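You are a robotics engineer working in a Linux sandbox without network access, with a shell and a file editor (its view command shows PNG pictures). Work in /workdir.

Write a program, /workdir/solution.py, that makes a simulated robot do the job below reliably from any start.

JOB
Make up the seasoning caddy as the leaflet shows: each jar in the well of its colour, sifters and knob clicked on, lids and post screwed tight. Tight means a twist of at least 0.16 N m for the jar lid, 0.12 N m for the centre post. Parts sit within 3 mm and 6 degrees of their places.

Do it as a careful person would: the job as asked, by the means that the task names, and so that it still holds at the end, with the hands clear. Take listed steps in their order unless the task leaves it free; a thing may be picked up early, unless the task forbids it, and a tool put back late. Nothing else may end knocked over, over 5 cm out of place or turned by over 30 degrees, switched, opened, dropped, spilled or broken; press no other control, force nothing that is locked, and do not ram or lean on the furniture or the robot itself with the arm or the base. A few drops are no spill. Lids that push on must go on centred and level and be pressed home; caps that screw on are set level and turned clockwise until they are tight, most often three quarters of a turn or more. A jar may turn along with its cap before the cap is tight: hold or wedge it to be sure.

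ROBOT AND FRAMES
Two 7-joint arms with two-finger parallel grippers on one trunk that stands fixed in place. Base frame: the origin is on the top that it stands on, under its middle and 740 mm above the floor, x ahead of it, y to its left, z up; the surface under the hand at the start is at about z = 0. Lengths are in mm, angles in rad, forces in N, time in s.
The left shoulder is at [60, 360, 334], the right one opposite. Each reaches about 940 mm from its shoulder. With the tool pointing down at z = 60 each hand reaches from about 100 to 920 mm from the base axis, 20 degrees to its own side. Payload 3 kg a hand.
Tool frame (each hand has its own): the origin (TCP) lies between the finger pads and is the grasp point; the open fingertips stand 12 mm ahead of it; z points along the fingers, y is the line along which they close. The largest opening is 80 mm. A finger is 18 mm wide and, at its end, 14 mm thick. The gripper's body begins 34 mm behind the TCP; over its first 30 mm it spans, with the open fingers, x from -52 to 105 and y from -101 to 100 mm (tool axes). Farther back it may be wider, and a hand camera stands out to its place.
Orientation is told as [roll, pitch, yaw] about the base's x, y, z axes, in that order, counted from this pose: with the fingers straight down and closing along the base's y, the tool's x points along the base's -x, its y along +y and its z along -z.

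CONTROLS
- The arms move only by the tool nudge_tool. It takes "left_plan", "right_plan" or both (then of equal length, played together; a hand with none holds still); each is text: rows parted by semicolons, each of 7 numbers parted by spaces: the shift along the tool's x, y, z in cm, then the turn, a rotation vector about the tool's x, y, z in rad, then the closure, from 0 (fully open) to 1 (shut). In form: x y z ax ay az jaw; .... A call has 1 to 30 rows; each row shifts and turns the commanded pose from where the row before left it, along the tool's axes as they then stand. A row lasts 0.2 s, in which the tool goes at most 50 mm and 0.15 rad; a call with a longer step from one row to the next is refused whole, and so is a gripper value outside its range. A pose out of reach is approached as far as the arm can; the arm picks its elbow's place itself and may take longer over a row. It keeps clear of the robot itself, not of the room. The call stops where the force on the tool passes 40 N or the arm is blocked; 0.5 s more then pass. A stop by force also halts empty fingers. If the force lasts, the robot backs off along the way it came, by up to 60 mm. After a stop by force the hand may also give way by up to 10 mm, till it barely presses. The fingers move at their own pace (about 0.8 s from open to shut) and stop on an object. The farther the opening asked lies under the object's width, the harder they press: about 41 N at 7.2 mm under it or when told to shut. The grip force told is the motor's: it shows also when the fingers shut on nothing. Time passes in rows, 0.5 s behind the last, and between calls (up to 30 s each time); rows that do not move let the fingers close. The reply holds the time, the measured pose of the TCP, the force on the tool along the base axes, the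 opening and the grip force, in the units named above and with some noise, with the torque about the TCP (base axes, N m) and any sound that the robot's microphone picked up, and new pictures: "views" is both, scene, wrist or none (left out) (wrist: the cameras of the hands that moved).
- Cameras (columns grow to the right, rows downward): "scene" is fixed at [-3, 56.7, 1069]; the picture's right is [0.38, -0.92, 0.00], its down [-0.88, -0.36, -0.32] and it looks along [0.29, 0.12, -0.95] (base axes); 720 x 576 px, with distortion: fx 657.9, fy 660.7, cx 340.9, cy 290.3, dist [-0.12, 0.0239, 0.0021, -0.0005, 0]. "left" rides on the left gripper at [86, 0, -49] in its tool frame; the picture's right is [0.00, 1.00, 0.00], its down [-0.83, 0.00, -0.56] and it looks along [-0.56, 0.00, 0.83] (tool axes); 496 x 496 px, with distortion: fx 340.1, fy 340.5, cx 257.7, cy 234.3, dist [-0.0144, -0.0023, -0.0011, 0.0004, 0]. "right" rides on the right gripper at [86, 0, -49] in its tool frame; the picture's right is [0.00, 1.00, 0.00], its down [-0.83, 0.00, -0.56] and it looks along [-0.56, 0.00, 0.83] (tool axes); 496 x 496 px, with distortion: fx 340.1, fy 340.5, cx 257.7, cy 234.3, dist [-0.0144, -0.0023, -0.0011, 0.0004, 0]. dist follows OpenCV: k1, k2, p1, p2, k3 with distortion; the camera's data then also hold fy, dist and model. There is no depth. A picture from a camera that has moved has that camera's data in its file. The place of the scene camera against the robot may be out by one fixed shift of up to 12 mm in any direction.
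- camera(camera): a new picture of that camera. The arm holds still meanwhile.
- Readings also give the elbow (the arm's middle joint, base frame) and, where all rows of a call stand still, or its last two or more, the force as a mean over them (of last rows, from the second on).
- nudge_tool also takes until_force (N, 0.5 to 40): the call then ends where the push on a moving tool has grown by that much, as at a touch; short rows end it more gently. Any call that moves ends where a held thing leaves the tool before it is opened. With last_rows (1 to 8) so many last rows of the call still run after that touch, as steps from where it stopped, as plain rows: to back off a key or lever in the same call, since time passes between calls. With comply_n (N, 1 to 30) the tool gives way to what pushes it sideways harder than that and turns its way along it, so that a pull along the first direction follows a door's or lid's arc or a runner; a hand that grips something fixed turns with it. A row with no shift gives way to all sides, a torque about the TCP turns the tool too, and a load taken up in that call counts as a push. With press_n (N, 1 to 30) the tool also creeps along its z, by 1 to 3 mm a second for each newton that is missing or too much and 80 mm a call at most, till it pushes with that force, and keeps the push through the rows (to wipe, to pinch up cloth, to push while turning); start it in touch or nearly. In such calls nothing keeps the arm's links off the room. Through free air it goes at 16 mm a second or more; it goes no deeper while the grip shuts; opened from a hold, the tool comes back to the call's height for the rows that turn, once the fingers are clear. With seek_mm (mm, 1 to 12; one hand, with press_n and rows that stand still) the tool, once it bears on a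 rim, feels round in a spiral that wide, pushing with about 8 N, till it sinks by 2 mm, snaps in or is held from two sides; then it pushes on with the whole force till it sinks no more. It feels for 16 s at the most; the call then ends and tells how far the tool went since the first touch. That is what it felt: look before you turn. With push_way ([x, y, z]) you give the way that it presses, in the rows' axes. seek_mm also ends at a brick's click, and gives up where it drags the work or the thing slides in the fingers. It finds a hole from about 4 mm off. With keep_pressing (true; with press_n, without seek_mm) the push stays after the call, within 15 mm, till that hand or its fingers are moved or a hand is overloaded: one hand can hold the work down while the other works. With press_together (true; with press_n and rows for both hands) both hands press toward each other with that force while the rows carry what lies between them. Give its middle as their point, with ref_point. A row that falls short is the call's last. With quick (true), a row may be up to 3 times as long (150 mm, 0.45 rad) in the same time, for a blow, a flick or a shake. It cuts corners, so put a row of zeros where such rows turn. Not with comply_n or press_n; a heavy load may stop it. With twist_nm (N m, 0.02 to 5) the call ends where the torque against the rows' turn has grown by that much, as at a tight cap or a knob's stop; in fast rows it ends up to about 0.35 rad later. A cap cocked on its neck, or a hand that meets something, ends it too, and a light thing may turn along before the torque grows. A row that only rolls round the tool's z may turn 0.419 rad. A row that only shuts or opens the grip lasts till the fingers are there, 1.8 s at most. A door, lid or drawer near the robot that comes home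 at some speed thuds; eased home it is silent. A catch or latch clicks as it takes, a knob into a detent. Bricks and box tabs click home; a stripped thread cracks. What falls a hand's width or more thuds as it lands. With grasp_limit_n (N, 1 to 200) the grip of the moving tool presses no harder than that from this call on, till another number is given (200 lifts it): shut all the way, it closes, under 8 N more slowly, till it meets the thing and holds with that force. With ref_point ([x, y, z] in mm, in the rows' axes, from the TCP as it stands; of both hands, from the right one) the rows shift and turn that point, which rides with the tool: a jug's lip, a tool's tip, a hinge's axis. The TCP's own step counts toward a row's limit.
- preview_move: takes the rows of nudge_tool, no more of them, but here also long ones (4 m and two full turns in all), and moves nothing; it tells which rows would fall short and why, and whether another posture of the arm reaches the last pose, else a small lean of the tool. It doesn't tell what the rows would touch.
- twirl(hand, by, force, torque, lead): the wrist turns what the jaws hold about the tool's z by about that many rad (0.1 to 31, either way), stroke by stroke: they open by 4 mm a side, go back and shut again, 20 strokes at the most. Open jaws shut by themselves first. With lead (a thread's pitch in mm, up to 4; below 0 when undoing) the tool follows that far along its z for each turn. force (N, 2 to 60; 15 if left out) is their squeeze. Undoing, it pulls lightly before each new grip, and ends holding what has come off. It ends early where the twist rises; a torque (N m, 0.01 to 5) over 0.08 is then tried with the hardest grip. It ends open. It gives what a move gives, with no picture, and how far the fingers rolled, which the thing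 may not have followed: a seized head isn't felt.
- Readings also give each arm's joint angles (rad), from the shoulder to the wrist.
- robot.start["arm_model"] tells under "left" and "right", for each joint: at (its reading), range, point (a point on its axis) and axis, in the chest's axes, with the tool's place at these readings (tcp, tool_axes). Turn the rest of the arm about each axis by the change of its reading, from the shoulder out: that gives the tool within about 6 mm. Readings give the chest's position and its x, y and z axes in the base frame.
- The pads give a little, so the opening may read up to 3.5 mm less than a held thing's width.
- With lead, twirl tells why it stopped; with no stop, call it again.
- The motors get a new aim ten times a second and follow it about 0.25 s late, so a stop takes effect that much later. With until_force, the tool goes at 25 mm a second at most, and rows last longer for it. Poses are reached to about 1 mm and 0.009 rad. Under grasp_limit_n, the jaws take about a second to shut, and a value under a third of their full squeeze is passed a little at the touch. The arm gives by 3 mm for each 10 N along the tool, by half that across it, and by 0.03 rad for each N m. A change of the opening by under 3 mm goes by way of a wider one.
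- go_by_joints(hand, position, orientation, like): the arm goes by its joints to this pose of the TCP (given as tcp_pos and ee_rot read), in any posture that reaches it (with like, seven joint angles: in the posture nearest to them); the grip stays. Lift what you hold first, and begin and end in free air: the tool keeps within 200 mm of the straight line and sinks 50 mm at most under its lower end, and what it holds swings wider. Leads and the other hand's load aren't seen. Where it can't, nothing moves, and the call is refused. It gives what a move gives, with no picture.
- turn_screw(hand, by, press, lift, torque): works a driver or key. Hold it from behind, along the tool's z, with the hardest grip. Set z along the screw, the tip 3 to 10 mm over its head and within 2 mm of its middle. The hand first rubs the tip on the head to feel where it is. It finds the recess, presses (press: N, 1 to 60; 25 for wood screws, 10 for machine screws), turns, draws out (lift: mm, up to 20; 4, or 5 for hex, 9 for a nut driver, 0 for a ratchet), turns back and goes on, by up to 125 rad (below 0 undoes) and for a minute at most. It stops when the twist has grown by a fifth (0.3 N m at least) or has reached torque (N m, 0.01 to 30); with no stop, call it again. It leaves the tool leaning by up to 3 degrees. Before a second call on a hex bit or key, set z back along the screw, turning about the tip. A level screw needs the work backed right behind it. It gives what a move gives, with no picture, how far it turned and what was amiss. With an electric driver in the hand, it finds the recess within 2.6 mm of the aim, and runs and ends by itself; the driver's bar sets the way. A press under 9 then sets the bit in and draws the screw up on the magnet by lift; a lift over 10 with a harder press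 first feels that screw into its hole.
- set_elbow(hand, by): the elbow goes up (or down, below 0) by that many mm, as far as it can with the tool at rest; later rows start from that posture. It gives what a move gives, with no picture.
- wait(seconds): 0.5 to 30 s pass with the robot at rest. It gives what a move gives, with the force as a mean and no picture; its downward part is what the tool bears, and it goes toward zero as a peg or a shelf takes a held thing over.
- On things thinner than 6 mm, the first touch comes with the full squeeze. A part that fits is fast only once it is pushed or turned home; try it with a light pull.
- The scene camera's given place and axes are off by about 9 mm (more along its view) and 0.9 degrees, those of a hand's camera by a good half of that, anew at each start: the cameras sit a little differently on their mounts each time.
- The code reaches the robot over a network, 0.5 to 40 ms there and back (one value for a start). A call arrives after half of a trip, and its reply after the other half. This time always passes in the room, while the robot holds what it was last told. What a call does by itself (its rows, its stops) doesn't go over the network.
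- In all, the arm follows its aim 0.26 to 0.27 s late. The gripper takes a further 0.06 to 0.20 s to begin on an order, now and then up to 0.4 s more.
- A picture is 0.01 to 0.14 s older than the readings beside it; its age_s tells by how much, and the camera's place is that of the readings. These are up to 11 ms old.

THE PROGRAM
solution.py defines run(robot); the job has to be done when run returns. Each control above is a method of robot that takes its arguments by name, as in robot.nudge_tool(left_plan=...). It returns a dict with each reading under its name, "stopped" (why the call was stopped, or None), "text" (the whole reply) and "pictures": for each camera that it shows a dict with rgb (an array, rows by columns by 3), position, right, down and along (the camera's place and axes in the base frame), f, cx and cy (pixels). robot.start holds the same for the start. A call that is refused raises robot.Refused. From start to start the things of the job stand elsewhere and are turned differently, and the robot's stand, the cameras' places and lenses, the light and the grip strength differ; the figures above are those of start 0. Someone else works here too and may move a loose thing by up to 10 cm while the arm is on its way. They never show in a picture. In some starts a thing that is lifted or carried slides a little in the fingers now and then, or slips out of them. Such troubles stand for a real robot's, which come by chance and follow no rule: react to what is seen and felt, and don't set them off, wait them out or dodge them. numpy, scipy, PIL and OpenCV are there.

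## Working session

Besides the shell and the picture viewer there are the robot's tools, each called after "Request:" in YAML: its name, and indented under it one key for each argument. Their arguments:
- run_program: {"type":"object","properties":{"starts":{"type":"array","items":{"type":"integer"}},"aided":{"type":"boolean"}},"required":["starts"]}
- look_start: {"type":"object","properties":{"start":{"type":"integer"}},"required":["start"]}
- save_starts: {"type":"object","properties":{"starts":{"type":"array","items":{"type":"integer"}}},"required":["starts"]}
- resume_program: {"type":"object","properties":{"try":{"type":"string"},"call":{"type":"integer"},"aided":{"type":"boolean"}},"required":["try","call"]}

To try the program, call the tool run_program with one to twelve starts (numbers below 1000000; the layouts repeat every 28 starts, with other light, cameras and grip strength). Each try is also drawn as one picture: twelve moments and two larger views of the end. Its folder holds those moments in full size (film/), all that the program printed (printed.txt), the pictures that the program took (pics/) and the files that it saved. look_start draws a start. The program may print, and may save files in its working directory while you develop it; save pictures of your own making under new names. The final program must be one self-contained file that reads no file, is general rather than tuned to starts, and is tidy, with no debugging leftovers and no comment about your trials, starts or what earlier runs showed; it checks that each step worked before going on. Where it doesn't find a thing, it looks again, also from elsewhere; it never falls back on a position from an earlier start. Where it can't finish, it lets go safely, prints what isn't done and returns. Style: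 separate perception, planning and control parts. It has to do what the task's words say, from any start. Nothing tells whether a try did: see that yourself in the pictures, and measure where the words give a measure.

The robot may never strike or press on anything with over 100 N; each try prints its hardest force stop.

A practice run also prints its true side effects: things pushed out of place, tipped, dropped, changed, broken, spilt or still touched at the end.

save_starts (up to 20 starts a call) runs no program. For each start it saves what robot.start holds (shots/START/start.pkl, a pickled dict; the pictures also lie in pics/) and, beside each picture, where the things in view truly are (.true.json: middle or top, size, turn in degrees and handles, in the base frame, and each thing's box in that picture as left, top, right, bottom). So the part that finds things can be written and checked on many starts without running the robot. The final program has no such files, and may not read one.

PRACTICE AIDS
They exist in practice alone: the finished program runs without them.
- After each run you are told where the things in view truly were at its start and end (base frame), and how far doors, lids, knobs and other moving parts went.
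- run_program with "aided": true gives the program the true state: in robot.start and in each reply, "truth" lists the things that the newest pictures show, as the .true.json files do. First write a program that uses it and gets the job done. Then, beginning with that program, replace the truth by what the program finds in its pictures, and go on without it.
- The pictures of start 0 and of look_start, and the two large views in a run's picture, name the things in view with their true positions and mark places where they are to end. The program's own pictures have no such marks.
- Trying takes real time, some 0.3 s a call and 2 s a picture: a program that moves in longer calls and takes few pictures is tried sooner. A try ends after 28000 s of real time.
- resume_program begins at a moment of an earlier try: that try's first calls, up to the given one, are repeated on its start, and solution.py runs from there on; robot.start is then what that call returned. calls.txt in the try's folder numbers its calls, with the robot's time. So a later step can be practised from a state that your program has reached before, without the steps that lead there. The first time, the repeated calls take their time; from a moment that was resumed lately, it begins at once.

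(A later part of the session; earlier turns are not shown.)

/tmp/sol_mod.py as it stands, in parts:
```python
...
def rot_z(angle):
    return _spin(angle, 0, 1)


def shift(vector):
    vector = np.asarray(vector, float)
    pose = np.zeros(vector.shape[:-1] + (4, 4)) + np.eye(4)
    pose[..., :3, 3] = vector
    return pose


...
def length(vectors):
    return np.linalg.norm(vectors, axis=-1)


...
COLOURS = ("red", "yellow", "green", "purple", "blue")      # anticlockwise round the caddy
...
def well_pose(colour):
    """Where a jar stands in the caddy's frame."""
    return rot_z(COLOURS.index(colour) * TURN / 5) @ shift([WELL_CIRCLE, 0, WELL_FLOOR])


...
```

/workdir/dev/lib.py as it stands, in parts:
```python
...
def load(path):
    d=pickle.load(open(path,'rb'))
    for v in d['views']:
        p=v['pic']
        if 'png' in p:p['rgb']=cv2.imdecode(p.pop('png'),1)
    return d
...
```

```bash
cd /workdir; cat runs/010_start17/solution.py | tail -90; cut -c1-420 runs/010_start17/printed.txt | head -70
```

```text
import sys;sys.path.insert(0,'/workdir/dev')
from ctl0 import *
D=np.radians
def E1(c):
    goto(c,'right',[350,-450,400],[0,0,0]);h='left';goto(c,h,[300,700,450],[0,0,0])
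    def touch(e,x0,tag,z=470):
        goto(c,h,[x0-50,400,z],e);goto(c,h,[x0,400,z],e)
        c.rel(h,[70,0,0],until_force=3,step=4,tag='t');c.rel(h,[2.5,0,0],hold=4,tag=tag)
        p,R=c.pose(h);print('  >>',tag,'n',R[0],'x',p[0],'F',c.st.get(h+'_mean force'),'T',c.st[h+'_torque']);c.rel(h,[-60,0,0])
    touch([0,-1.3,0],745,'tip');touch([0,-.6,0],735,'m55');touch([0,-.35,0],720,'m70');touch([0,-.1,0],710,'m84')
    touch([0,-.4,.0],720,'m67');touch(eul_of(ry(-.4)@rz(.5)@R0),690,'diag');touch(eul_of(ry(-.6)@rz(1.57)@R0),690,'side')
    goto(c,h,[550,400,470],eul_of(ry(-.6)@rz(-1.5)@R0))
    touch(eul_of(ry(-.9)@rz(3.14)@R0),720,'cam38');touch(eul_of(ry(-.4)@rz(3.14)@R0),670,'cam67')
def E2(c):
    goto(c,'right',[350,-450,400],[0,0,0]);h='left';rng=np.random.default_rng(0)
    for P in (np.array([400,250,260.]),np.array([400,-150,260.])):
        goto(c,h,P,[0,0,0])
        for i in range(4):goto(c,h,P+rng.normal(0,2,3),[0,0,0],'small')
        for i in range(4):
            goto(c,h,P+[0,0,60],[0,0,0]);s=np.linspace(0,1,[5,9,9,15][i])[1:];s=s*s*(3-2*s)
            raw(c,h,[P+[0,0,60-60*t] for t in s],tag='smooth')
        for i in range(3):
            goto(c,h,P,[0,0,0])
            for k in range(3):c.rel(h,[0,0,-4],step=[1.1,2.1,.55][i],until_force=4,tag=f'desc{i}')
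        for i in range(5):c.rel(h,rng.normal(0,1,3),tag='tiny')
        for i in range(3):c.rel(h,[0,0,0],hold=4,tag='hold')
def strokes(c,h,W,y0,y1,n,lead,tq,op,astep=.1):
    for k in range(n):
        p=c.pose(h)[0]*[0,0,1]+W
        c.move(h,p-[0,0,lead*(y0-y1)/6.28],[0,0,y1],astep=astep,twist_nm=tq,tag='stroke')
        if c.st['stopped']:return
        c.grip(h,J(op));c.move(h,c.pose(h)[0]*[0,0,1]+W,[0,0,y0],astep=.4);c.grip(h,1)
def creep(c,h,n,da):
    for k in range(n):
        c.move(h,c.cmd[h][0],rz(-da)@c.cmd[h][1],hold=2,tag='creep')
        if c.st.get('heard'):break
def E3(c):
    goto(c,'right',[300,-560,400],[0,0,-.5]);h='left';y=D(-29);W=np.array([309.6-72,10.3,0])
    goto(c,h,[256,213,300],[0,0,y]);c.grip(h,J(62));c.exact(h,[256,213,78]);c.grip(h,1);c.rel(h,[0,0,70])
    goto(c,h,W+[0,0,140],[0,0,-1.571]);goto(c,h,W+[0,0,106],[0,0,-1.571]);c.rel(h,[0,0,-35],until_force=5,step=5,tag='down')
    c.grip(h,J(58));c.rel(h,[0,0,90])
    goto(c,h,[236,-181,150],[0,0,-1.2]);goto(c,h,[236,-181,26],[0,0,-1.2]);c.rel(h,[0,0,-10],until_force=3,step=2,tag='touch');c.rel(h,[0,0,1.2]);c.grip(h,1,views='wrist');c.rel(h,[0,0,120])
    goto(c,h,W+[0,0,140],[0,0,-1.2]);goto(c,h,W+[0,0,123],[0,0,-1.2]);c.call('pic',h,'camera',camera=h)
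    for i in range(7):
        c.rel(h,[0,0,-2],step=1.1,hold=2,tag='down')
        if c.st.get('heard') or c.st[h+'_mean force'][2]>12:break
    c.grip(h,J(62));c.rel(h,[0,0,50],views='wrist')
    goto(c,h,[345,-225,150],[0,0,-1]);goto(c,h,[345,-225,23],[0,0,-1]);c.grip(h,1,views='wrist');c.rel(h,[0,0,120])
    goto(c,h,W+[0,0,150],[0,0,.2]);goto(c,h,W+[0,0,128],[0,0,.2]);c.call('pic',h,'camera',camera=h)
    c.rel(h,[0,0,-25],until_force=4,step=2,tag='down',views='wrist')
    strokes(c,h,W,.2,-2.6,5,4,.12,58);c.T('paprika');creep(c,h,14,.05);c.grip(h,J(62));c.rel(h,[0,0,50],views='wrist');c.T('caddy')
def E4(c):
    goto(c,'right',[300,-560,400],[0,0,-.5])
    h='left';P=np.array([415,517,0.]);W=np.array([304,106,0.])
    c.move(h,[415,517,300]);c.grip(h,J(50));goto(c,h,P+[0,0,200],[0,0,0]);goto(c,h,P+[0,0,120],[0,0,0]);c.grip(h,1);c.rel(h,[0,0,150])
    goto(c,h,W+[0,0,270],[0,0,.4]);goto(c,h,W+[0,0,158],[0,0,.4]);c.T('caddy')
    c.rel(h,[0,0,-25],until_force=4,step=2,tag='down',views='wrist');c.T('post')
    strokes(c,h,W,.4,-2.4,5,1.5,.1,34);c.T('post');creep(c,h,5,.04);c.grip(h,J(64));c.rel(h,[0,0,70],views='wrist');c.T('caddy')
    K=np.array([429,311,0.]);goto(c,h,K+[0,0,250],[0,0,0]);goto(c,h,K+[-30,0,100],[0,0,0]);c.call('pic',h,'camera',camera=h);c.T('knob')
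def E5(c):
    goto(c,'right',[300,-560,400],[0,0,-.5])
    h='left';P=np.array([347,515,0.]);K=np.array([306,579,0.]);W=np.array([313,208,0.]);e=[0,.12,-.5]
    c.move(h,[347,515,300]);c.grip(h,J(50));goto(c,h,P+[0,0,200],[0,0,0]);goto(c,h,P+[0,0,120],[0,0,0]);c.grip(h,1);c.rel(h,[0,0,150])
    goto(c,h,W+[0,0,270],[0,0,.8]);goto(c,h,W+[0,0,158],[0,0,.8])
    c.rel(h,[0,0,-25],until_force=4,step=2,tag='down',views='wrist')
    strokes(c,h,W,.8,-1.6,5,1.5,.1,34);c.T('post');creep(c,h,5,.04);c.grip(h,J(64));c.rel(h,[0,0,70],views='wrist');c.T('caddy')
    goto(c,h,K+[0,0,250],[0,0,.5])
    for a in(-1,.5,2):
        goto(c,h,K+[0,0,110]+rz(a)@[-30,0,0],[0,0,a]);c.call('pic',h,'camera',camera=h)
    goto(c,h,K+[0,0,100],[0,0,.5]);goto(c,h,K+[0,0,27],[0,0,.5]);c.grip(h,1,views='wrist');c.rel(h,[0,0,200],views='wrist')
    goto(c,h,W+[0,0,230],[0,0,-.5]);goto(c,h,W+[0,0,190],[0,0,-.5]);c.call('pic',h,'camera',camera=h)
    for i in range(14):
        c.rel(h,[0,0,-2],step=1.1,hold=2,tag='down')
        if c.st.get('heard') or c.st[h+'_mean force'][2]>22:break
    c.call('pic',h,'camera',camera=h);c.T('knob');c.sync(h)
    c.rel(h,[0,0,5],until_force=3,step=1,tag='pull');c.sync(h)
    c.grip(h,J(62));c.rel(h,[0,0,60],hold=2,views='wrist');c.T('knob');c.T('post');c.T('caddy')
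def run(robot):
    c=C(robot)
    try:{1:E1,9:E2,19:E3,17:E5}[which(robot)](c)
    finally:c.save()
    print(('.'*99+'\n')*30)
[goto] t=2.7 real=1.8 right p=[ 299.5 -559.8  400.5] e=[-0.001 -0.005 -0.497] err=[-0.5  0.2  0.5] [-0.003 -0.004  0.003] F=[0.0, 0.0, 0.7] T=[0.03, -0.01, 0.01] op=80.0 gf=0.1 q=[-0.663 -0.803 -0.024  2.601 -0.019  1.339 -0.178] stopped=None
[move] t=3.9 real=0.8 left p=[347.6 515.3 298. ] e=[ 0.    -0.003  0.   ] err=[ 0.6  0.3 -2. ] [ 0.    -0.003  0.   ] F=[-0.1, -0.6, 0.3] T=[0.01, 0.01, 0.01] op=79.9 gf=0.0 q=[-0.426 -0.675 -0.07   2.787 -0.049  1.028 -0.456] stopped=None
[grip] t=4.8 real=0.6 left p=[347.7 515.3 298. ] e=[ 0.    -0.002  0.   ] err=[ 0.7  0.3 -2. ] [ 0.    -0.002  0.   ] F=[-0.5, 0.4, -0.4] T=[-0.03, 0.0, 0.0] op=50.3 gf=0.0 q=[-0.426 -0.675 -0.07   2.787 -0.049  1.028 -0.454] stopped=None
[goto] t=6.0 real=0.9 left p=[346.6 515.1 199.7] e=[ 0.    -0.002  0.   ] err=[-0.4  0.1 -0.3] [ 0.    -0.002  0.   ] F=[-0.3, 0.2, -0.4] T=[0.01, 0.03, -0.02] op=50.3 gf=0.1 q=[-0.482 -0.463 -0.017  2.925 -0.01   0.679 -0.489] stopped=None
[goto] t=7.2 real=2.1 left p=[347.4 514.6 119.9] e=[-0.005 -0.002 -0.002] err=[ 0.4 -0.4 -0.1] [-0.005 -0.002 -0.002] F=[-0.5, 0.0, 0.4] T=[0.03, 0.0, 0.02] op=50.3 gf=0.0 q=[-0.272 -0.171 -0.258  2.957 -0.112  0.354 -0.422] stopped=None
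[grip] t=8.4 real=1.3 left p=[347.1 515.1 119.9] e=[0.004 0.002 0.   ] err=[ 0.1  0.1 -0.1] [ 0.004  0.002 -0.   ] F=[0.4, -0.1, 0.2] T=[0.0, -0.04, -0.01] op=21.2 gf=42.0 q=[-0.281 -0.171 -0.25   2.957 -0.131  0.353 -0.403] stopped=None
[move] t=9.7 real=1.7 left p=[350.2 515.4 266.2] e=[0.004 0.004 0.   ] err=[ 3.2  0.4 -3.8] [ 0.004  0.004 -0.   ] F=[-0.3, 0.0, -0.2] T=[0.01, 0.01, 0.01] op=21.2 gf=42.0 q=[-0.305 -0.623 -0.194  2.831 -0.147  0.93  -0.375] stopped=None
[goto] t=12.8 real=3.7 left p=[312.9 208.  270.5] e=[-0.004  0.002  0.796] err=[-0.1  0.   0.5] [-0.004 -0.001 -0.004] F=[-0.5, -0.3, -0.4] T=[0.02, -0.05, 0.0] op=21.2 gf=41.6 q=[ 0.534 -0.768  0.007  2.918  0.009  0.988  1.328] stopped=None
[goto] t=15.5 real=5.0 left p=[313.2 207.7 158. ] e=[ 0.    -0.004  0.801] err=[ 0.2 -0.3  0. ] [ 0.003 -0.003  0.001] F=[-0.5, 0.1, -0.2] T=[-0.02, 0.05, 0.01] op=21.2 gf=42.4 q=[-0.421 -0.899  1.246  2.953  1.114  0.969  0.6  ] stopped=None
[down] t=17.9 real=4.0 left p=[313.2 208.2 143.2] e=[ 0.    -0.004  0.801] err=[ 0.2  0.2 10.2] [ 0.003 -0.003  0.001] F=[1.0, 0.3, 0.2] T=[0.02, -0.01, 0.0] op=21.2 gf=41.7 q=[-0.452 -0.85   1.307  2.953  1.157  0.909  0.581] stopped=stopped in row 9 (left hand): the force on the tool changed by as much as was asked; the commanded pose now lies on the row's line, as far along as the tool got stopped in row 9 (left h
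[stroke] t=23.5 real=11.8 left p=[312.4 208.7 142.6] e=[ 0.    -0.002 -1.599] err=[-0.6    0.7   -0.027] [-0.002  0.     0.001] F=[-1.3, 1.9, -3.4] T=[0.02, -0.08, -0.03] op=21.2 gf=42.1 q=[-0.195 -0.529  0.977  3.004  0.81   0.616 -1.597] stopped=None
[grip] t=24.9 real=2.4 left p=[313.1 207.9 143.7] e=[ 0.    -0.002 -1.599] err=[ 0.1   -0.1    1.073] [-0.002  0.     0.001] F=[0.0, -0.8, 0.1] T=[0.05, 0.0, 0.03] op=33.7 gf=0.1 q=[-0.197 -0.532  0.977  3.     0.808  0.62  -1.593] stopped=None
[move] t=26.9 real=2.3 left p=[312.6 208.8 145.1] e=[0.    0.003 0.805] err=[-0.4  0.8  1.4] [-0.002  0.002  0.005] F=[-0.2, 0.1, -0.4] T=[-0.05, -0.01, 0.03] op=33.7 gf=0.0 q=[-0.45  -0.859  1.295  2.955  1.154  0.925  0.581] stopped=None
[grip] t=27.8 real=1.2 left p=[312.6 209.  144.9] e=[0.    0.    0.796] err=[-0.4  1.   1.2] [ 0.     0.    -0.004] F=[-0.5, -0.1, 0.5] T=[-0.02, -0.02, 0.04] op=21.2 gf=42.0 q=[-0.447 -0.857  1.297  2.955  1.154  0.922  0.574] stopped=None
[stroke] t=33.4 real=10.8 left p=[312.9 208.7 144.4] e=[ 0.   0.  -1.6] err=[-0.1    0.7    0.073] [0. 0. 0.] F=[-0.5, 0.3, -0.1] T=[-0.01, 0.01, -0.04] op=21.2 gf=42.4 q=[-0.202 -0.541  0.983  3.     0.815  0.63  -1.602] stopped=None
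[grip] t=34.9 real=2.0 left p=[312.9 208.7 144.4] e=[ 0.   0.  -1.6] err=[-0.1    0.7    0.073] [0. 0. 0.] F=[-0.2, -0.7, -0.5] T=[-0.01, 0.01, -0.02] op=34.2 gf=0.1 q=[-0.202 -0.541  0.983  3.     0.815  0.63  -1.602] stopped=None
[move] t=36.8 real=2.2 left p=[313.3 207.5 144.4] e=[0.002 0.005 0.807] err=[ 0.3 -0.5  0. ] [-0.002  0.005  0.007] F=[0.4, -0.7, -0.7] T=[0.03, 0.01, -0.03] op=34.2 gf=0.0 q=[-0.457 -0.859  1.302  2.95   1.157  0.927  0.579] stopped=None
[grip] t=37.9 real=1.9 left p=[313.  208.1 144.2] e=[0.003 0.007 0.798] err=[ 0.   0.1 -0.2] [-0.003  0.007 -0.002] F=[-1.0, 1.1, 0.3] T=[-0.01, 0.03, 0.02] op=20.8 gf=42.5 q=[-0.457 -0.855  1.3    2.95   1.154  0.929  0.571] stopped=None
[stroke] t=43.5 real=10.4 left p=[312.7 207.2 143.9] e=[-0.002  0.    -1.599] err=[-0.3   -0.8    0.273] [0.    0.002 0.001] F=[-0.5, 0.8, 0.2] T=[0.0, 0.06, -0.01] op=20.8 gf=41.8 q=[-0.208 -0.539  0.991  2.997  0.819  0.632 -1.6  ] stopped=None
[grip] t=44.4 real=1.5 left p=[312.7 207.2 143.9] e=[-0.002  0.    -1.599] err=[-0.3   -0.8    0.273] [0.    0.002 0.001] F=[0.2, 0.3, 0.7] T=[0.01, 0.03, 0.01] op=34.0 gf=0.2 q=[-0.208 -0.539  0.991  2.997  0.819  0.63  -1.6  ] stopped=None
[move] t=46.4 real=1.4 left p=[312.4 208.7 145.3] e=[0.001 0.    0.806] err=[-0.6  0.7  1.4] [0.001 0.001 0.006] F=[0.4, -0.8, 0.3] T=[0.02, 0.0, -0.01] op=34.0 gf=0.1 q=[-0.45  -0.867  1.3    2.953  1.155  0.93   0.583] stopped=None
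[grip] t=47.3 real=1.2 left p=[312.9 208.2 145.4] e=[-0.005  0.002  0.799] err=[-0.1  0.2  1.5] [-0.005 -0.002 -0.001] F=[2.4, -1.6, 0.4] T=[-0.04, -0.04, 0.04] op=21.0 gf=41.8 q=[-0.449 -0.862  1.297  2.955  1.162  0.925  0.572] stopped=None
[stroke] t=52.9 real=7.3 left p=[312.6 208.1 144.9] e=[-0.002  0.002 -1.604] err=[-0.4    0.1    0.073] [ 0.002  0.002 -0.004] F=[-1.8, 2.9, 0.8] T=[-0.06, 0.0, 0.06] op=21.0 gf=42.8 q=[-0.204 -0.545  0.986  2.998  0.815  0.637 -1.604] stopped=None
[grip] t=53.8 real=1.6 left p=[313.3 207.4 145.1] e=[ 0.002 -0.003 -1.599] err=[ 0.3   -0.6    0.273] [-0.003 -0.002  0.001] F=[-0.1, 0.0, -1.0] T=[0.0, 0.02, 0.03] op=34.2 gf=0.1 q=[-0.202 -0.543  0.984  2.997  0.82   0.632 -1.604] stopped=None
[move] t=55.8 real=1.8 left p=[312.5 208.  144.2] e=[0.    0.002 0.806] err=[-0.5  0.  -0.9] [-0.001  0.001  0.006] F=[0.2, -0.4, 0.4] T=[-0.02, 0.0, -0.04] op=34.2 gf=0.1 q=[-0.454 -0.864  1.306  2.953  1.164  0.929  0.579] stopped=None
[grip] t=56.7 real=1.6 left p=[312.1 208.4 144.1] e=[0.002 0.003 0.798] err=[-0.9  0.4 -1. ] [-0.001  0.004 -0.002] F=[-1.8, 2.0, 0.2] T=[0.01, 0.04, 0.02] op=21.0 gf=42.0 q=[-0.452 -0.862  1.304  2.953  1.161  0.929  0.571] stopped=None
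[stroke] t=62.3 real=11.4 left p=[313.8 208.4 143.9] e=[ 0.   0.  -1.6] err=[0.8   0.4   0.373] [0. 0. 0.] F=[0.0, 4.0, 2.7] T=[0.05, 0.02, -0.01] op=21.0 gf=42.1 q=[-0.22  -0.539  1.     2.995  0.824  0.63  -1.611] stopped=None
[grip] t=63.6 real=2.9 left p=[313.9 208.3 143.8] e=[ 0.     0.    -1.604] err=[0.9   0.3   0.273] [ 0.     0.    -0.004] F=[0.2, 0.9, 0.3] T=[0.0, 0.0, 0.04] op=34.2 gf=0.2 q=[-0.22  -0.539  0.998  2.995  0.824  0.63  -1.613] stopped=None
[move] t=65.7 real=1.9 left p=[313.  208.  142.7] e=[0.    0.005 0.804] err=[ 0.   0.  -1.1] [-0.004  0.003  0.004] F=[-0.2, -0.1, 0.2] T=[0.0, 0.01, -0.02] op=34.2 gf=0.1 q=[-0.461 -0.85   1.309  2.951  1.162  0.918  0.574] stopped=None
[grip] t=66.6 real=1.5 left p=[313.2 207.7 142.7] e=[0.    0.005 0.794] err=[ 0.2 -0.3 -1.1] [-0.004  0.003 -0.006] F=[0.6, -1.1, -0.3] T=[-0.03, -0.05, 0.0] op=21.3 gf=42.0 q=[-0.461 -0.848  1.309  2.95   1.162  0.916  0.565] stopped=None
   TRUTH {'name': 'centre post', 'centre': [313.0, 208.0, 98.0], 'size': [34.0, 34.0, 137.0], 'yaw': 74.0, 'tilt': 0, 'foot_top_z': [29.0, 166.0]}
[creep] t=67.8 real=2.1 left p=[313.3 207.6 142.7] e=[0.    0.005 0.759] err=[ 0.3 -0.4 -1.1] [-0.003  0.004 -0.001] F=[-0.1, -0.5, 3.3] T=[0.04, 0.02, 0.02] op=21.3 gf=42.7 q=[-0.459 -0.841  1.306  2.95   1.157  0.911  0.532] stopped=None
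[creep] t=68.9 real=2.9 left p=[313.2 207.8 142.7] e=[0.    0.005 0.716] err=[ 0.2 -0.2 -1.1] [-0.003  0.004 -0.004] F=[1.1, -3.5, -0.1] T=[0.04, 0.0, 0.01] op=21.3 gf=41.9 q=[-0.456 -0.834  1.3    2.951  1.152  0.904  0.492] stopped=None
[creep] t=70.0 real=1.7 left p=[313.2 207.8 142.7] e=[0.    0.005 0.681] err=[ 0.2 -0.2 -1.1] [-0.003  0.004  0.001] F=[0.5, -3.0, 2.5] T=[0.01, 0.02, 0.02] op=21.3 gf=41.7 q=[-0.452 -0.827  1.297  2.953  1.148  0.899  0.459] stopped=None
[creep] t=71.2 real=1.8 left p=[313.1 207.8 142.7] e=[-0.002  0.005  0.637] err=[ 0.1 -0.2 -1.1] [-0.005  0.003 -0.003] F=[1.5, -3.7, 0.9] T=[0.01, -0.01, -0.01] op=21.3 gf=42.0 q=[-0.449 -0.82   1.292  2.953  1.141  0.89   0.419] stopped=None
[creep] t=72.3 real=1.7 left p=[313.1 207.8 142.7] e=[0.    0.005 0.597] err=[ 0.1 -0.2 -1.1] [-0.003  0.004 -0.003] F=[0.4, 0.3, -0.5] T=[0.02, -0.01, 0.02] op=21.3 gf=42.1 q=[-0.445 -0.813  1.288  2.953  1.136  0.885  0.384] stopped=None
[grip] t=73.5 real=1.1 left p=[312.6 208.4 142.4] e=[0.    0.007 0.597] err=[-0.4  0.4 -1.4] [-0.004  0.006 -0.003] F=[-0.5, 1.0, 0.5] T=[-0.01, 0.0, 0.01] op=63.7 gf=0.0 q=[-0.45  -0.826  1.295  2.955  1.145  0.895  0.379] stopped=None
[move] t=74.4 real=2.5 left p=[313.3 209.4 212.3] e=[-0.002  0.006  0.597] err=[ 0.3  1.4 -1.5] [-0.005  0.004 -0.003] F=[0.0, 0.1, 0.7] T=[0.01, 0.03, -0.03] op=63.7 gf=0.0 q=[-0.347 -1.018  1.028  2.927  0.935  1.141  0.452] stopped=None
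   TRUTH {'name': 'caddy base', 'centre': [313.0, 208.0, 20.0], 'size': [225.0, 226.0, 40.0], 'yaw': -95.0, 'tilt': 0, 'foot_top_z': [0.0, 40.0]}
[goto] t=76.8 real=2.5 left p=[305.7 579.1 249.5] e=[-0.003  0.002  0.499] err=[-0.3  0.1 -0.5] [-0.004  0.    -0.001] F=[0.4, -0.5, -1.1] T=[-0.01, 0.0, -0.03] op=63.7 gf=0.1 q=[-0.737 -0.579  0.007  2.857  0.01   0.866 -0.237] stopped=None
[goto] t=79.7 real=2.7 left p=[289.7 603.6 109.5] e=[ 0.002  0.004 -0.998] err=[-0.091 -0.644 -0.5  ] [0.004 0.    0.002] F=[-1.1, -0.6, 0.3] T=[0.0, 0.0, -0.01] op=63.7 gf=0.0 q=[-0.784 -0.099 -0.035  2.93  -0.023  0.309 -1.796] stopped=None
[goto] REFUSED it found no way there; nothing moved
[goto] t=85.1 real=5.2 left p=[318.1 551.7 110.1] e=[-0.002  0.003  1.999] err=[-0.384 -0.021  0.1  ] [-0.002 -0.003 -0.001] F=[-0.5, 0.0, 0.2] T=[0.0, 0.04, 0.0] op=63.7 gf=0.1 q=[-0.021 -0.168 -0.721  2.962 -0.344  0.325  1.59 ] stopped=None
[goto] t=88.4 real=3.3 left p=[305.7 578.3  99.9] e=[ 0.    -0.003  0.497] err=[-0.3 -0.7 -0.1] [ 0.001 -0.003 -0.003] F=[-0.5, 0.4, 0.5] T=[0.02, 0.01, 0.01] op=63.7 gf=0.0 q=[-0.675 -0.073 -0.056  2.948 -0.012  0.265 -0.222] stopped=None
[goto] t=89.7 real=1.4 left p=[305.9 578.7  27.2] e=[0.    0.    0.497] err=[-0.1 -0.3  0.2] [ 0.     0.    -0.003] F=[-0.2, -0.3, 0.5] T=[0.06, -0.04, -0.03] op=63.7 gf=0.1 q=[-0.792  0.26  -0.003  2.883 -0.262  0.    -0.035] stopped=None
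[grip] t=90.8 real=3.3 left p=[306.  578.7  26.8] e=[0.    0.    0.497] err=[ 0.  -0.3 -0.2] [ 0.     0.    -0.003] F=[0.3, 0.3, 0.1] T=[-0.01, 0.02, 0.04] op=37.0 gf=42.5 q=[-0.792  0.262 -0.003  2.882 -0.264 -0.003 -0.037] stopped=None
[move] t=92.3 real=5.2 left p=[303.8 576.  228.7] e=[0.    0.    0.497] err=[-2.2 -3.   1.7] [ 0.     0.    -0.003] F=[0.0, -0.5, 0.0] T=[0.01, -0.01, 0.0] op=37.0 gf=42.3 q=[-0.927 -0.557  0.229  2.894  0.168  0.799 -0.351] stopped=None
[goto] t=94.7 real=3.7 left p=[313.1 208.1 229.9] e=[ 0.003  0.002 -0.499] err=[ 0.1  0.1 -0.1] [0.004 0.    0.001] F=[-0.1, -0.3, 0.3] T=[-0.02, 0.02, -0.05] op=37.0 gf=41.6 q=[ 0.038 -0.771  0.593  2.955  0.503  0.932 -0.328] stopped=None
[goto] t=96.1 real=2.2 left p=[312.8 208.  190.5] e=[ 0.    -0.002 -0.499] err=[-0.2  0.   0.5] [-0.001 -0.002  0.001] F=[0.2, 0.3, -0.1] T=[-0.02, -0.01, 0.01] op=37.0 gf=42.4 q=[-0.304 -0.897  1.047  2.953  0.935  1.    -0.611] stopped=None
[down] t=97.5 real=1.6 left p=[312.9 208.  189.1] e=[ 0.    -0.002 -0.499] err=[-0.1  0.   1.1] [-0.001 -0.002  0.001] F=[0.2, -0.7, 0.5] T=[0.03, 0.02, -0.02] op=37.0 gf=41.9 q=[-0.305 -0.894  1.051  2.955  0.939  0.993 -0.611] stopped=None
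[down] t=98.9 real=1.9 left p=[313.3 208.4 186.1] e=[ 0.    -0.002 -0.499] err=[0.3 0.4 0.1] [-0.001 -0.002  0.001] F=[-0.2, -0.6, -0.1] T=[0.02, -0.03, 0.0] op=37.0 gf=41.8 q=[-0.309 -0.883  1.059  2.957  0.944  0.981 -0.614] stopped=None
[down] t=100.2 real=1.9 left p=[313.2 208.4 183.9] e=[ 0.    -0.002 -0.499] err=[ 0.2  0.4 -0.1] [-0.001 -0.002  0.001] F=[0.6, 0.1, -0.5] T=[-0.01, 0.02, 0.01] op=37.0 gf=42.4 q=[-0.311 -0.874  1.066  2.958  0.949  0.972 -0.616] stopped=None
[down] t=101.6 real=2.0 left p=[313.1 207.3 181.5] e=[ 0.    -0.002 -0.499] err=[ 0.1 -0.7 -0.5] [-0.001 -0.002  0.001] F=[0.2, 0.0, -0.1] T=[-0.04, 0.04, -0.01] op=37.0 gf=41.9 q=[-0.312 -0.866  1.075  2.958  0.956  0.96  -0.614] stopped=None
[down] t=102.9 real=3.2 left p=[313.1 207.4 179.8] e=[ 0.    -0.002 -0.499] err=[ 0.1 -0.6 -0.2] [-0.001 -0.002  0.001] F=[0.5, 0.5, 0.2] T=[0.0, 0.01, 0.02] op=37.0 gf=42.4 q=[-0.314 -0.86   1.08   2.96   0.96   0.955 -0.616] stopped=None
[down] t=104.2 real=2.6 left p=[313.1 207.5 178.3] e=[ 0.    -0.002 -0.499] err=[ 0.1 -0.5  0.3] [-0.001 -0.002  0.001] F=[-0.3, -0.5, 0.2] T=[0.01, -0.01, 0.0] op=37.0 gf=42.0 q=[-0.316 -0.853  1.086  2.96   0.963  0.948 -0.616] stopped=None
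[down] t=105.6 real=2.8 left p=[313.  207.6 176.2] e=[ 0.    -0.002 -0.499] err=[ 0.  -0.4  0.2] [-0.001 -0.002  0.001] F=[-1.2, 0.6, -1.1] T=[-0.01, -0.03, -0.03] op=37.0 gf=41.9 q=[-0.318 -0.846  1.093  2.962  0.969  0.937 -0.62 ] stopped=None
[down] t=106.9 real=2.9 left p=[313.5 207.6 174.4] e=[ 0.002 -0.002 -0.499] err=[ 0.5 -0.4  0.4] [ 0.001 -0.003  0.001] F=[-0.6, 0.8, 3.5] T=[-0.01, 0.01, 0.01] op=37.0 gf=42.0 q=[-0.321 -0.84   1.1    2.962  0.972  0.929 -0.62 ] stopped=None
[down] t=108.3 real=4.0 left p=[313.3 207.8 173.2] e=[ 0.002  0.    -0.499] err=[ 0.3 -0.2  1.2] [ 0.002 -0.001  0.001] F=[-1.5, 1.8, 4.3] T=[0.05, 0.01, -0.02] op=37.0 gf=42.2 q=[-0.323 -0.836  1.103  2.962  0.974  0.925 -0.621] stopped=None heard: snap
   TRUTH {'name': 'carrying knob', 'centre': [313.0, 208.0, 169.0], 'size': [38.0, 38.0, 29.0], 'yaw': 116.0, 'tilt': 0, 'foot_top_z': [154.0, 184.0]}
[pull] t=109.8 real=2.8 left p=[313.1 207.9 173.2] e=[ 0.    -0.002 -0.499] err=[-0.2  0.1 -5. ] [-0.003 -0.001 -0.   ] F=[-1.2, -0.4, 0.3] T=[-0.02, -0.02, 0.0] op=37.0 gf=42.2 q=[-0.321 -0.834  1.1    2.964  0.974  0.923 -0.621] stopped=stopped in row 5 (left hand): the force on the tool changed by as much as was asked; the commanded pose now lies on the row's line, as far along as the tool got stopped in row 5 (le
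[grip] t=110.7 real=1.3 left p=[313.1 207.9 173.2] e=[ 0.    -0.002 -0.499] err=[0. 0. 0.] [0. 0. 0.] F=[0.5, -0.9, -0.1] T=[0.01, 0.0, 0.03] op=62.1 gf=0.0 q=[-0.321 -0.834  1.1    2.964  0.974  0.923 -0.621] stopped=None
[move] t=112.0 real=3.0 left p=[313.3 208.6 232.7] e=[ 0.    -0.002 -0.499] err=[ 0.2  0.7 -0.5] [0. 0. 0.] F=[-0.1, -0.3, 0.4] T=[-0.01, -0.03, 0.0] op=62.1 gf=0.1 q=[-0.278 -0.997  0.918  2.915  0.822  1.141 -0.579] stopped=None
   TRUTH {'name': 'carrying knob', 'centre': [313.0, 208.0, 169.0], 'size': [38.0, 38.0, 29.0], 'yaw': 116.0, 'tilt': 0, 'foot_top_z': [155.0, 184.0]}
   TRUTH {'name': 'centre post', 'centre': [313.0, 208.0, 98.0], 'size': [34.0, 34.0, 137.0], 'yaw': 63.0, 'tilt': 0, 'foot_top_z': [29.0, 166.0]}
   TRUTH {'name': 'caddy base', 'centre': [313.0, 208.0, 20.0], 'size': [225.0, 226.0, 40.0], 'yaw': -95.0, 'tilt': 0, 'foot_top_z': [0.0, 40.0]}
...................................................................................................
...................................................................................................
...................................................................................................
...................................................................................................
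...................................................................................................
```

View /workdir/runs/012_start8/film.png

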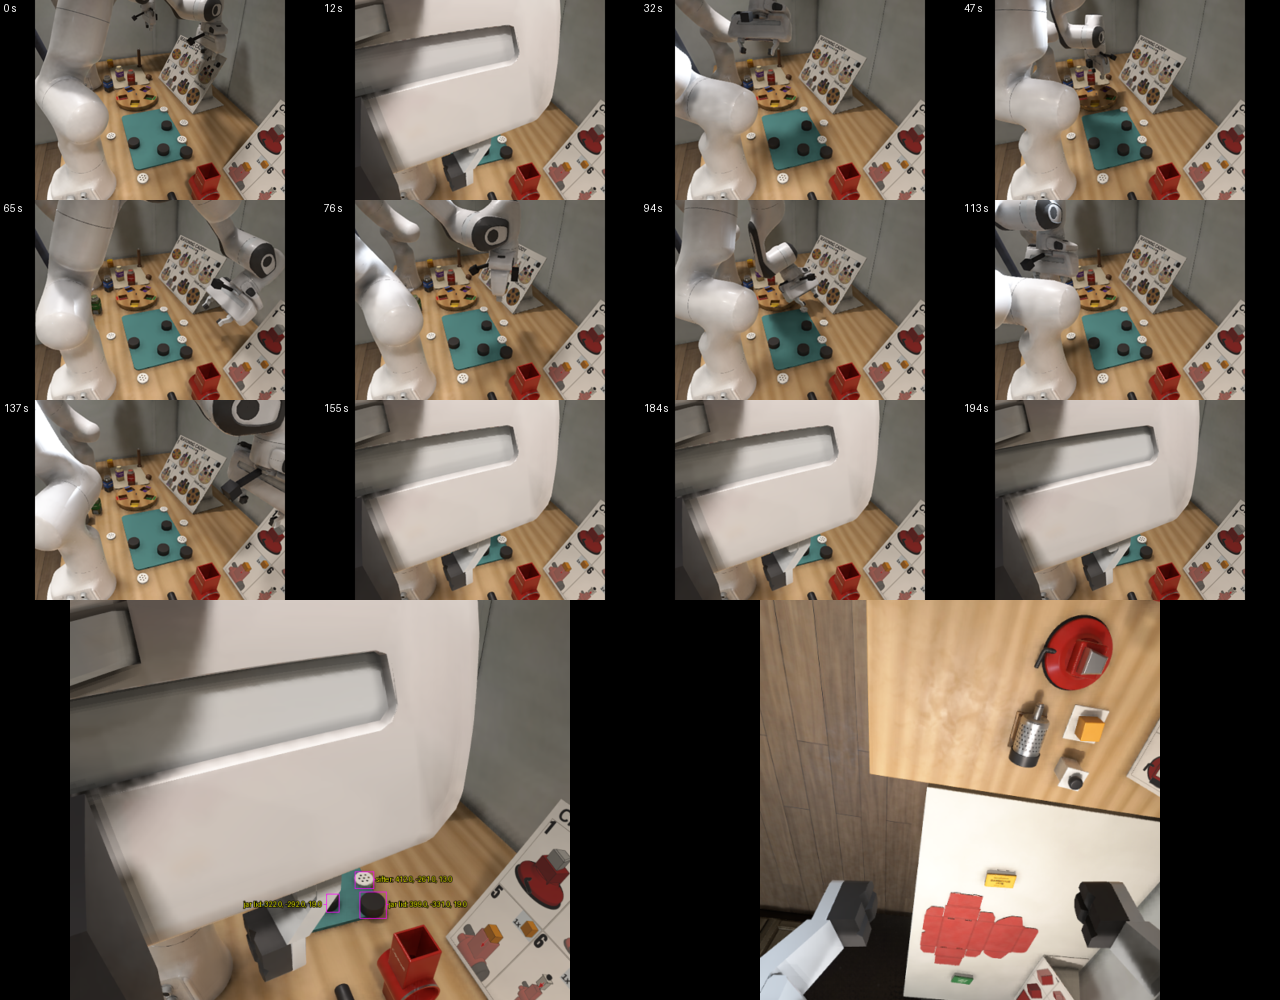

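```bash
cd /workdir; cat > dev/l0.py <<'E'
from dev.lib import *
import json
for s in range(28):
    T={}
    for f in glob.glob(f'shots/{s}/**/*.true.json',recursive=True):
        j=json.load(open(f)); j=j if isinstance(j,list) else j.get('things',j)
        for t in j:T[(t['name'],tuple(t['centre']))]=t
    c=[t for t in T.values() if t['name']=='caddy base']
    if not c:print(s,'no caddy',[ (t['name'],t['centre']) for t in T.values()][:4]);continue
    c=c[0];P=shift([*c['centre'][:2],0])@rot_z(np.radians(c['yaw']-90))
    W=np.array([(P@well_pose(k))[:2,3] for k in COLOURS]+[P[:2,3]])
    L=length(W-[60,360]).astype(int);R=length(W-[60,-360]).astype(int)
    print(s,c['centre'][:2],'L',L,'R',R,'bad',int(sum((L<300)&(R>780))),[ (t['name'][:7],t['tilt']) for t in T.values() if t['tilt'] and 'leaf' not in t['name']])
E
python3 -m dev.l0
```

```text
0 [292.0, 302.0] L [170 244 307 290 210 239] R [681 629 684 761 759 701] bad 0 [('oregano', 90), ('jar lid', 14)]
1 [310.0, 510.0] L [232 241 326 363 315 291] R [888 833 883 962 965 905] bad 3 [('sifter', 16), ('jar lid', 13)]
2 [310.0, 210.0] L [232 315 363 326 241 291] R [597 550 611 685 677 622] bad 0 []
3 [310.0, 410.0] L [184 228 308 321 256 254] R [790 737 790 868 868 809] bad 3 [('oregano', 90), ('jar lid', 13), ('sifter', 22), ('jar lid', 15)]
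4 [260.0, 460.0] L [162 180 264 294 244 223] R [829 772 819 900 906 844] bad 5 [('sifter', 21)]
5 [292.0, 308.0] L [169 244 305 288 207 237] R [684 635 692 768 764 707] bad 0 [('oregano', 90), ('sifter', 21)]
6 [310.0, -90.0] L [483 566 580 511 444 514] R [323 304 383 438 407 367] bad 0 [('pepper ', 90), ('sifter', 21)]
7 [295.0, 503.0] L [217 224 309 346 301 275] R [879 822 870 950 956 894] bad 3 [('jar lid', 20)]
8 [304.0, 106.0] L [306 391 423 369 289 352] R [496 455 520 591 578 526] bad 0 [('turmeri', 90), ('carryin', 24)]
9 [310.0, 210.0] L [232 315 363 326 241 291] R [597 550 611 685 677 622] bad 0 []
10 [275.0, 411.0] L [152 191 271 289 229 220] R [786 728 775 856 862 800] bad 4 [('paprika', 90), ('oregano', 90)]
11 [320.0, -91.0] L [492 573 585 514 449 520] R [325 313 394 445 409 374] bad 0 [('turmeri', 90), ('sifter', 20), ('jar lid', 13)]
12 [329.0, 228.0] L [235 314 370 342 258 299] R [623 574 632 708 703 646] bad 0 []
13 [310.0, -40.0] L [437 520 539 472 402 471] R [366 339 414 475 450 406] bad 0 [('oregano', 15), ('pepper ', 90), ('jar lid', 12)]
14 [315.0, 309.0] L [190 262 327 312 232 260] R [692 644 701 777 772 715] bad 0 [('paprika', 90)]
15 [320.0, 408.0] L [194 237 317 331 265 264] R [791 738 791 869 870 810] bad 3 [('turmeri', 90), ('sifter', 20)]
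16 [318.0, 312.0] L [191 261 328 317 237 262] R [698 647 703 780 777 719] bad 0 []
17 [313.0, 208.0] L [236 319 366 330 245 295] R [596 550 610 685 677 621] bad 0 []
18 [335.0, 418.0] L [210 254 334 347 281 281] R [802 753 808 886 882 825] bad 3 [('paprika', 90), ('oregano', 11), ('jar lid', 17), ('sifter', 18), ('jar lid', 17)]
19 [310.0, 10.0] L [392 476 498 435 362 430] R [410 377 449 514 494 446] bad 0 [('oregano', 90), ('jar lid', 19)]
20 [328.0, -81.0] L [482 565 583 515 446 516] R [340 323 403 457 425 386] bad 0 [('jar lid', 14)]
21 [310.0, 510.0] L [232 241 326 363 315 291] R [888 833 883 962 965 905] bad 3 [('sifter', 15), ('sifter', 15)]
22 [284.0, 412.0] L [300 273 189 166 247 229] R [827 875 829 747 746 803] bad 3 []
23 [310.0, 210.0] L [232 315 363 326 241 291] R [597 550 611 685 677 622] bad 0 [('sifter', 20)]
24 [310.0, 210.0] L [232 315 363 326 241 291] R [597 550 611 685 677 622] bad 0 [('paprika', 90), ('turmeri', 11), ('sifter', 17)]
25 [275.0, 206.0] L [213 298 336 290 207 264] R [578 534 595 669 660 605] bad 0 [('jar lid', 19)]
26 [310.0, 110.0] L [306 391 424 371 291 353] R [502 461 527 597 584 532] bad 0 [('paprika', 90), ('jar lid', 16)]
27 [338.0, 204.0] L [259 341 390 353 269 318] R [599 557 621 693 681 628] bad 0 [('oregano', 90), ('garlic ', 90)]
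```

```bash
cd /workdir; for d in 006_start19 007_start19 009_start3; do echo "### $d"; sed -n 1,200p runs/$d/solution.py | cut -c1-200 | head -75; done | head -170
```

```text
### 006_start19
import sys;sys.path.insert(0,'/workdir/dev')
from ctl0 import *
CAM=np.array([86,0,-49.]);AL=np.array([-.5626,0,.8267])
def look(c,h,target,dist,yaw,pitch=0,roll=0,tag='look'):
    R=rz(yaw)@rot_of([roll,pitch,0]);p=np.array(target)-R@(CAM+AL*dist)
    c.move(h,p,R,hold=2,views='wrist',tag=tag)
def run(robot):
    c=C(robot)
    c.move('right',[400,-350,330],[0,0,0])
    c.move('left',[400,200,330],[0,0,0])
    T=[310,10,25]
    for d,y,p,r in [(260,0,.2,0),(260,-1.0,.3,0),(260,-2,.3,0),(300,.8,0,0),(220,-.5,.5,0),(330,-1.5,0,.2)]:
        look(c,'left',T,d,y,p,r,'caddyL')
    c.move('left',[350,100,300],[0,0,-.8])
    for d,y,p,r in [(260,-.8,0,0),(230,-1.8,-.2,0),(230,-2.6,0,0)]:
        look(c,'left',[256,213,70],d,y,p,r,'jar')
    c.move('left',[380,400,330],[0,0,0])
    c.move('left',[350,650,330],[0,0,1.])
    c.move('right',[380,-150,300],[0,0,0])
    for d,y,p,r in [(260,0,.2,0),(260,1.0,.3,0),(260,2,.3,0),(300,-.8,0,0),(220,.5,.5,0)]:
        look(c,'right',T,d,y,p,r,'caddyR')
    for d,y,p,r in [(170,.5,0,0),(170,1.5,0,0),(130,1,.2,0)]:
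        look(c,'right',[290,-200,15],d,y,p,r,'small')
    c.save()
### 007_start19
import sys;sys.path.insert(0,'/workdir/dev')
from ctl0 import *
J=lambda w:1-w/80
def run(robot):
    c=C(robot);h='right'
    c.move('left',[400,480,330],[0,0,0])
    c.move(h,[330,100,260],[0,0,0])
    y=np.radians(-29)
    c.move(h,[256,213,170],[0,0,y],jaw=J(62),hold=2,views='wrist')
    c.exact(h,[256,213,74],views='wrist')
    c.grip(h,1,views='wrist')
    c.rel(h,[0,0,60],hold=2,views='wrist')
    c.other(h,'wait',seconds=1)
    W=np.array([309.6-72,9.9+.4,0])
    c.move(h,W+[0,0,134],[0,0,-0.005])
    c.exact(h,W+[0,0,100],views='wrist')
    c.rel(h,[0,0,-35],until_force=5,step=5,tag='down',views='wrist')
    c.T('paprika')
    c.grip(h,J(60));c.rel(h,[0,0,90],hold=2,views='both');c.T('paprika')
    # sifter
    c.move(h,[330,-120,170],[0,0,0])
    c.move(h,[345,-225,120],[0,0,.6],jaw=J(64),hold=2,views='wrist')
    c.exact(h,[345,-225,23],views='wrist')
    c.grip(h,1,views='wrist')
    c.rel(h,[0,0,60],hold=2,views='wrist')
    c.move(h,[330,-120,140]);c.move(h,[370,-165,60]);c.rel(h,[0,0,-45],until_force=3,step=5);c.grip(h,J(64));c.rel(h,[0,0,100],hold=2,views='wrist')
    c.move('left',[400,250,300],[0,0,0]);c.move('left',[380,60,200],[0,0,-1])
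    c.move(h,[380,-330,200],[0,0,0])
    c.move('left',[330,-140,140],[0,0,-1.2])
    c.move('left',[236,-181,100],[0,0,-1.2],jaw=J(56),hold=2,views='wrist')
    h='left'
    c.exact(h,[236,-181,26])
    c.rel(h,[0,0,-10],until_force=3,step=2,tag='touch');c.rel(h,[0,0,1.5],views='wrist')
    c.grip(h,1,views='wrist')
    c.rel(h,[0,0,110],hold=2,views='wrist')
    c.exact(h,W+[0,0,135],[0,0,-.8],views='wrist')
    c.exact(h,W+[0,0,116],views='wrist')
    c.rel(h,[0,0,-15],until_force=4,step=2,tag='down',views='wrist')
    c.move(h,c.cmd[h][0],press_n=15,hold=6,tag='press15',views='wrist');c.sync(h)
    c.move(h,c.cmd[h][0],press_n=28,hold=6,tag='press28',views='wrist');c.sync(h)
    c.grip(h,J(56));c.rel(h,[0,0,50],hold=2,views='both');c.T('sifter');c.T('paprika')
    c.move(h,[370,-165,150]);c.exact(h,[370,-165,23],jaw=J(64));c.grip(h,1);c.rel(h,[0,0,120],hold=2,views='wrist')
    c.exact(h,W+[0,0,140],[0,0,-.8],views='wrist')
    c.exact(h,W+[0,0,124],views='wrist')
    c.rel(h,[0,0,-25],until_force=4,step=2,tag='down',views='wrist');c.T('lid')
    c.other(h,'twirl',hand=h,by=10,force=20,torque=.22,lead=3);c.sync(h);c.jaw[h]=1-c.st[h+'_opening']/80
    c.rel(h,[0,0,50],hold=2,views='both');c.T('lid');c.T('paprika');c.T('caddy')
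    c.save()
### 009_start3
import sys;sys.path.insert(0,'/workdir/dev')
from ctl0 import *
D=np.radians
def A(c):
    h='left';P=np.array([347,515,0.]);K=np.array([306,579,0.]);W=np.array([313,208,0.])
    c.move(h,[380,560,300],[0,0,0],hold=2,views='wrist')
    c.move(h,P+[0,0,190],[0,0,.8],jaw=J(50),hold=2,views='wrist')
    c.exact(h,P+[0,0,120],views='wrist');c.grip(h,1,views='wrist');c.rel(h,[0,0,80],hold=2,views='wrist')
    c.move(h,[400,330,220],[0,0,0]);c.move(h,W+[0,0,200],[0,0,-.3],hold=2,views='wrist');c.T('caddy')
    c.exact(h,W+[1.5,0,158],views='wrist')
    c.rel(h,[0,0,-25],until_force=4,step=2,tag='down',views='wrist');c.T('post')
    c.other(h,'twirl',hand=h,by=14,force=20,torque=.17,lead=2);c.sync(h);c.jaw[h]=1-c.st[h+'_opening']/80
    c.rel(h,[0,0,70],hold=2,views='wrist');c.T('post');c.T('caddy')
    c.move(h,[400,330,220],[0,0,0]);c.move(h,K+[0,0,130],[0,0,.7],jaw=J(62),hold=2,views='wrist');c.T('knob')
    c.move(h,K+[0,0,70],[0,0,.7],hold=2,views='wrist')
    c.exact(h,K+[0,0,27],views='wrist');c.grip(h,1,views='wrist');c.rel(h,[0,0,190],hold=2,views='wrist')
    c.move(h,[400,330,220],[0,0,0]);c.exact(h,W+[0,0,215],[0,0,-.3],views='wrist')
    c.exact(h,W+[1.5,0,192],views='wrist')
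    c.rel(h,[0,0,-25],until_force=4,step=2,tag='down',views='wrist');c.T('knob')
    c.rel(h,[0,0,-15],until_force=20,step=2,tag='down20',views='wrist');c.T('knob')
    c.rel(h,[0,0,-4],until_force=15,step=2,tag='down15');c.sync(h)
    c.rel(h,[0,0,12],until_force=8,step=1,tag='pull');c.sync(h)
    c.grip(h,J(62));c.rel(h,[0,0,60],hold=2,views='wrist');c.T('knob');c.T('post');c.T('caddy')
def B(c):
    h='left';W=np.array([310,410,0.]);a=D(36)
    c.move(h,[300,700,300],[0,0,.6]);c.move(h,[400,500,250],[0,0,a],jaw=J(12),hold=2,views='wrist')
    p=W+72*np.array([np.cos(a),np.sin(a),0])
    c.exact(h,p+[0,0,60]);c.exact(h,p+[0,0,27]);c.grip(h,J(16),views='wrist')
    for k in range(1,5):
        b=a-D(12*k);c.move(h,W+[14*k,0,27]+72*np.array([np.cos(b),np.sin(b),0]),[0,0,b],step=4,astep=.05,tag='drag')
    c.grip(h,J(10));c.rel(h,[0,0,150],hold=2,views='wrist');c.T('caddy')
    # joints timing
    arm=Arm(h)
    for p,e in [([330,700,330],[0,0,.9]),([420,150,330],[0,0,-.5]),([330,200,330],[0,.4,-.5]),([300,380,330],[0,0,2.]),([300,380,330],[0,0,-1.]),([250,400,200],[0,.5,.2]),([400,500,330],[0,0,.2])]:
        Q=arm.ik(np.array(p,float),rot_of(e),360);q=Q[np.argmin(abs(Q[:,2])+(abs(Q[:,0])>2)*3+(abs(Q[:,4])>1.5)*3)]
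        print('from',c.q(h),'like',q,'maxd',abs(q-c.q(h)).max());c.joints(h,p,e,like=q)
def Cc(c):
    h='right';c.move('left',[400,480,330],[0,0,0])
    c.move(h,[420,150,330],[0,0,0]);c.move(h,[440,290,260],[0,0,.6],hold=2,views='wrist');c.T('oregano')
    c.move(h,[420,0,330],[0,0,0]);c.move(h,[380,-330,260],[0,0,0]);h='left'
    # tilted jar, sifter and lid
    y=D(61-90);t=.5
    c.move(h,[330,250,260],[0,t,y],jaw=J(64))
    z=rot_of([0,t,y])[:,2];P=np.array([256,213,74.]);W=np.array([309.6-72,10.3,0])
    c.move(h,P+[0,0,90],hold=2,views='wrist');c.exact(h,P,views='wrist');c.grip(h,1,views='wrist');c.rel(h,[0,0,70],hold=2,views='wrist')
    e=[0,t,-np.pi/2]
    c.move(h,W+[0,0,140],e);c.exact(h,W+[1.5,1.0,100],views='wrist')
    c.rel(h,[0,0,-35],until_force=5,step=5,tag='down',views='wrist');c.T('paprika')
    if c.pose(h)[0][2]>80:
        c.move(h,c.cmd[h][0],press_n=8,seek_mm=4,push_way=[float(v) for v in c.cmd[h][1].T@[0,0,-1]],hold=3,tag='seek');c.sync(h)
    c.grip(h,J(60));c.rel(h,[0,0,90],hold=2,views='wrist');c.T('paprika')
    e=[0,t,-1.2];S=np.array([236,-181,0.]);off=rz(-1.2)@[2.,0,0]
    c.move(h,S+[0,0,140],e,jaw=J(56));c.exact(h,S+off+[0,0,30],views='wrist')
    c.rel(h,[0,0,-12],until_force=3,step=2,tag='touch');c.rel(h,[0,0,1.2],views='wrist')
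    c.grip(h,1,views='wrist');c.rel(h,[0,0,110],hold=2,views='wrist')
    c.move(h,W+off+[0,0,135]);c.exact(h,W+off+[1.5,0,122],views='wrist')
    c.rel(h,[0,0,-15],until_force=4,step=2,tag='down',views='wrist');c.T('sifter')
    c.rel(h,[0,0,-8],until_force=12,step=2,tag='down12',views='wrist')
    c.grip(h,J(56));c.rel(h,[0,0,50],hold=2,views='wrist');c.T('sifter')
    S=np.array([345,-225,0.]);e=[0,t,-.7]
    c.move(h,S+[0,0,140],e,jaw=J(64));c.exact(h,S+[0,0,25],views='wrist');c.grip(h,1,views='wrist');c.rel(h,[0,0,120],hold=2,views='wrist')
    c.move(h,W+[0,0,145]);c.exact(h,W+[1.5,0,128],[0,t,-.5],views='wrist')
    c.rel(h,[0,0,-25],until_force=4,step=2,tag='down',views='wrist');c.T('lid')
    for k in range(9):
        p=c.pose(h)[0]*[0,0,1]+W
        c.move(h,p-[0,0,.8],[0,t,-1.8],astep=.1,twist_nm=.22,tag='stroke')
        stop=c.st['stopped']
        c.grip(h,J(58))
        if stop:break
        c.move(h,c.cmd[h][0],[0,t,-.5]);c.grip(h,1)
    c.rel(h,[0,0,50],hold=2,views='both');c.T('lid');c.T('paprika');c.T('caddy')
def Dd(c):
    h='right';c.move(h,[330,-230,330],[0,0,0]);h='left'
    c.move(h,[400,300,330],[0,0,0]);c.move(h,[400,380,330],[0,0,0],hold=2,views='wrist')
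    c.rel(h,[0,120,0],until_force=4,step=10,tag='wall',views='both');c.rel(h,[0,-60,0])
```

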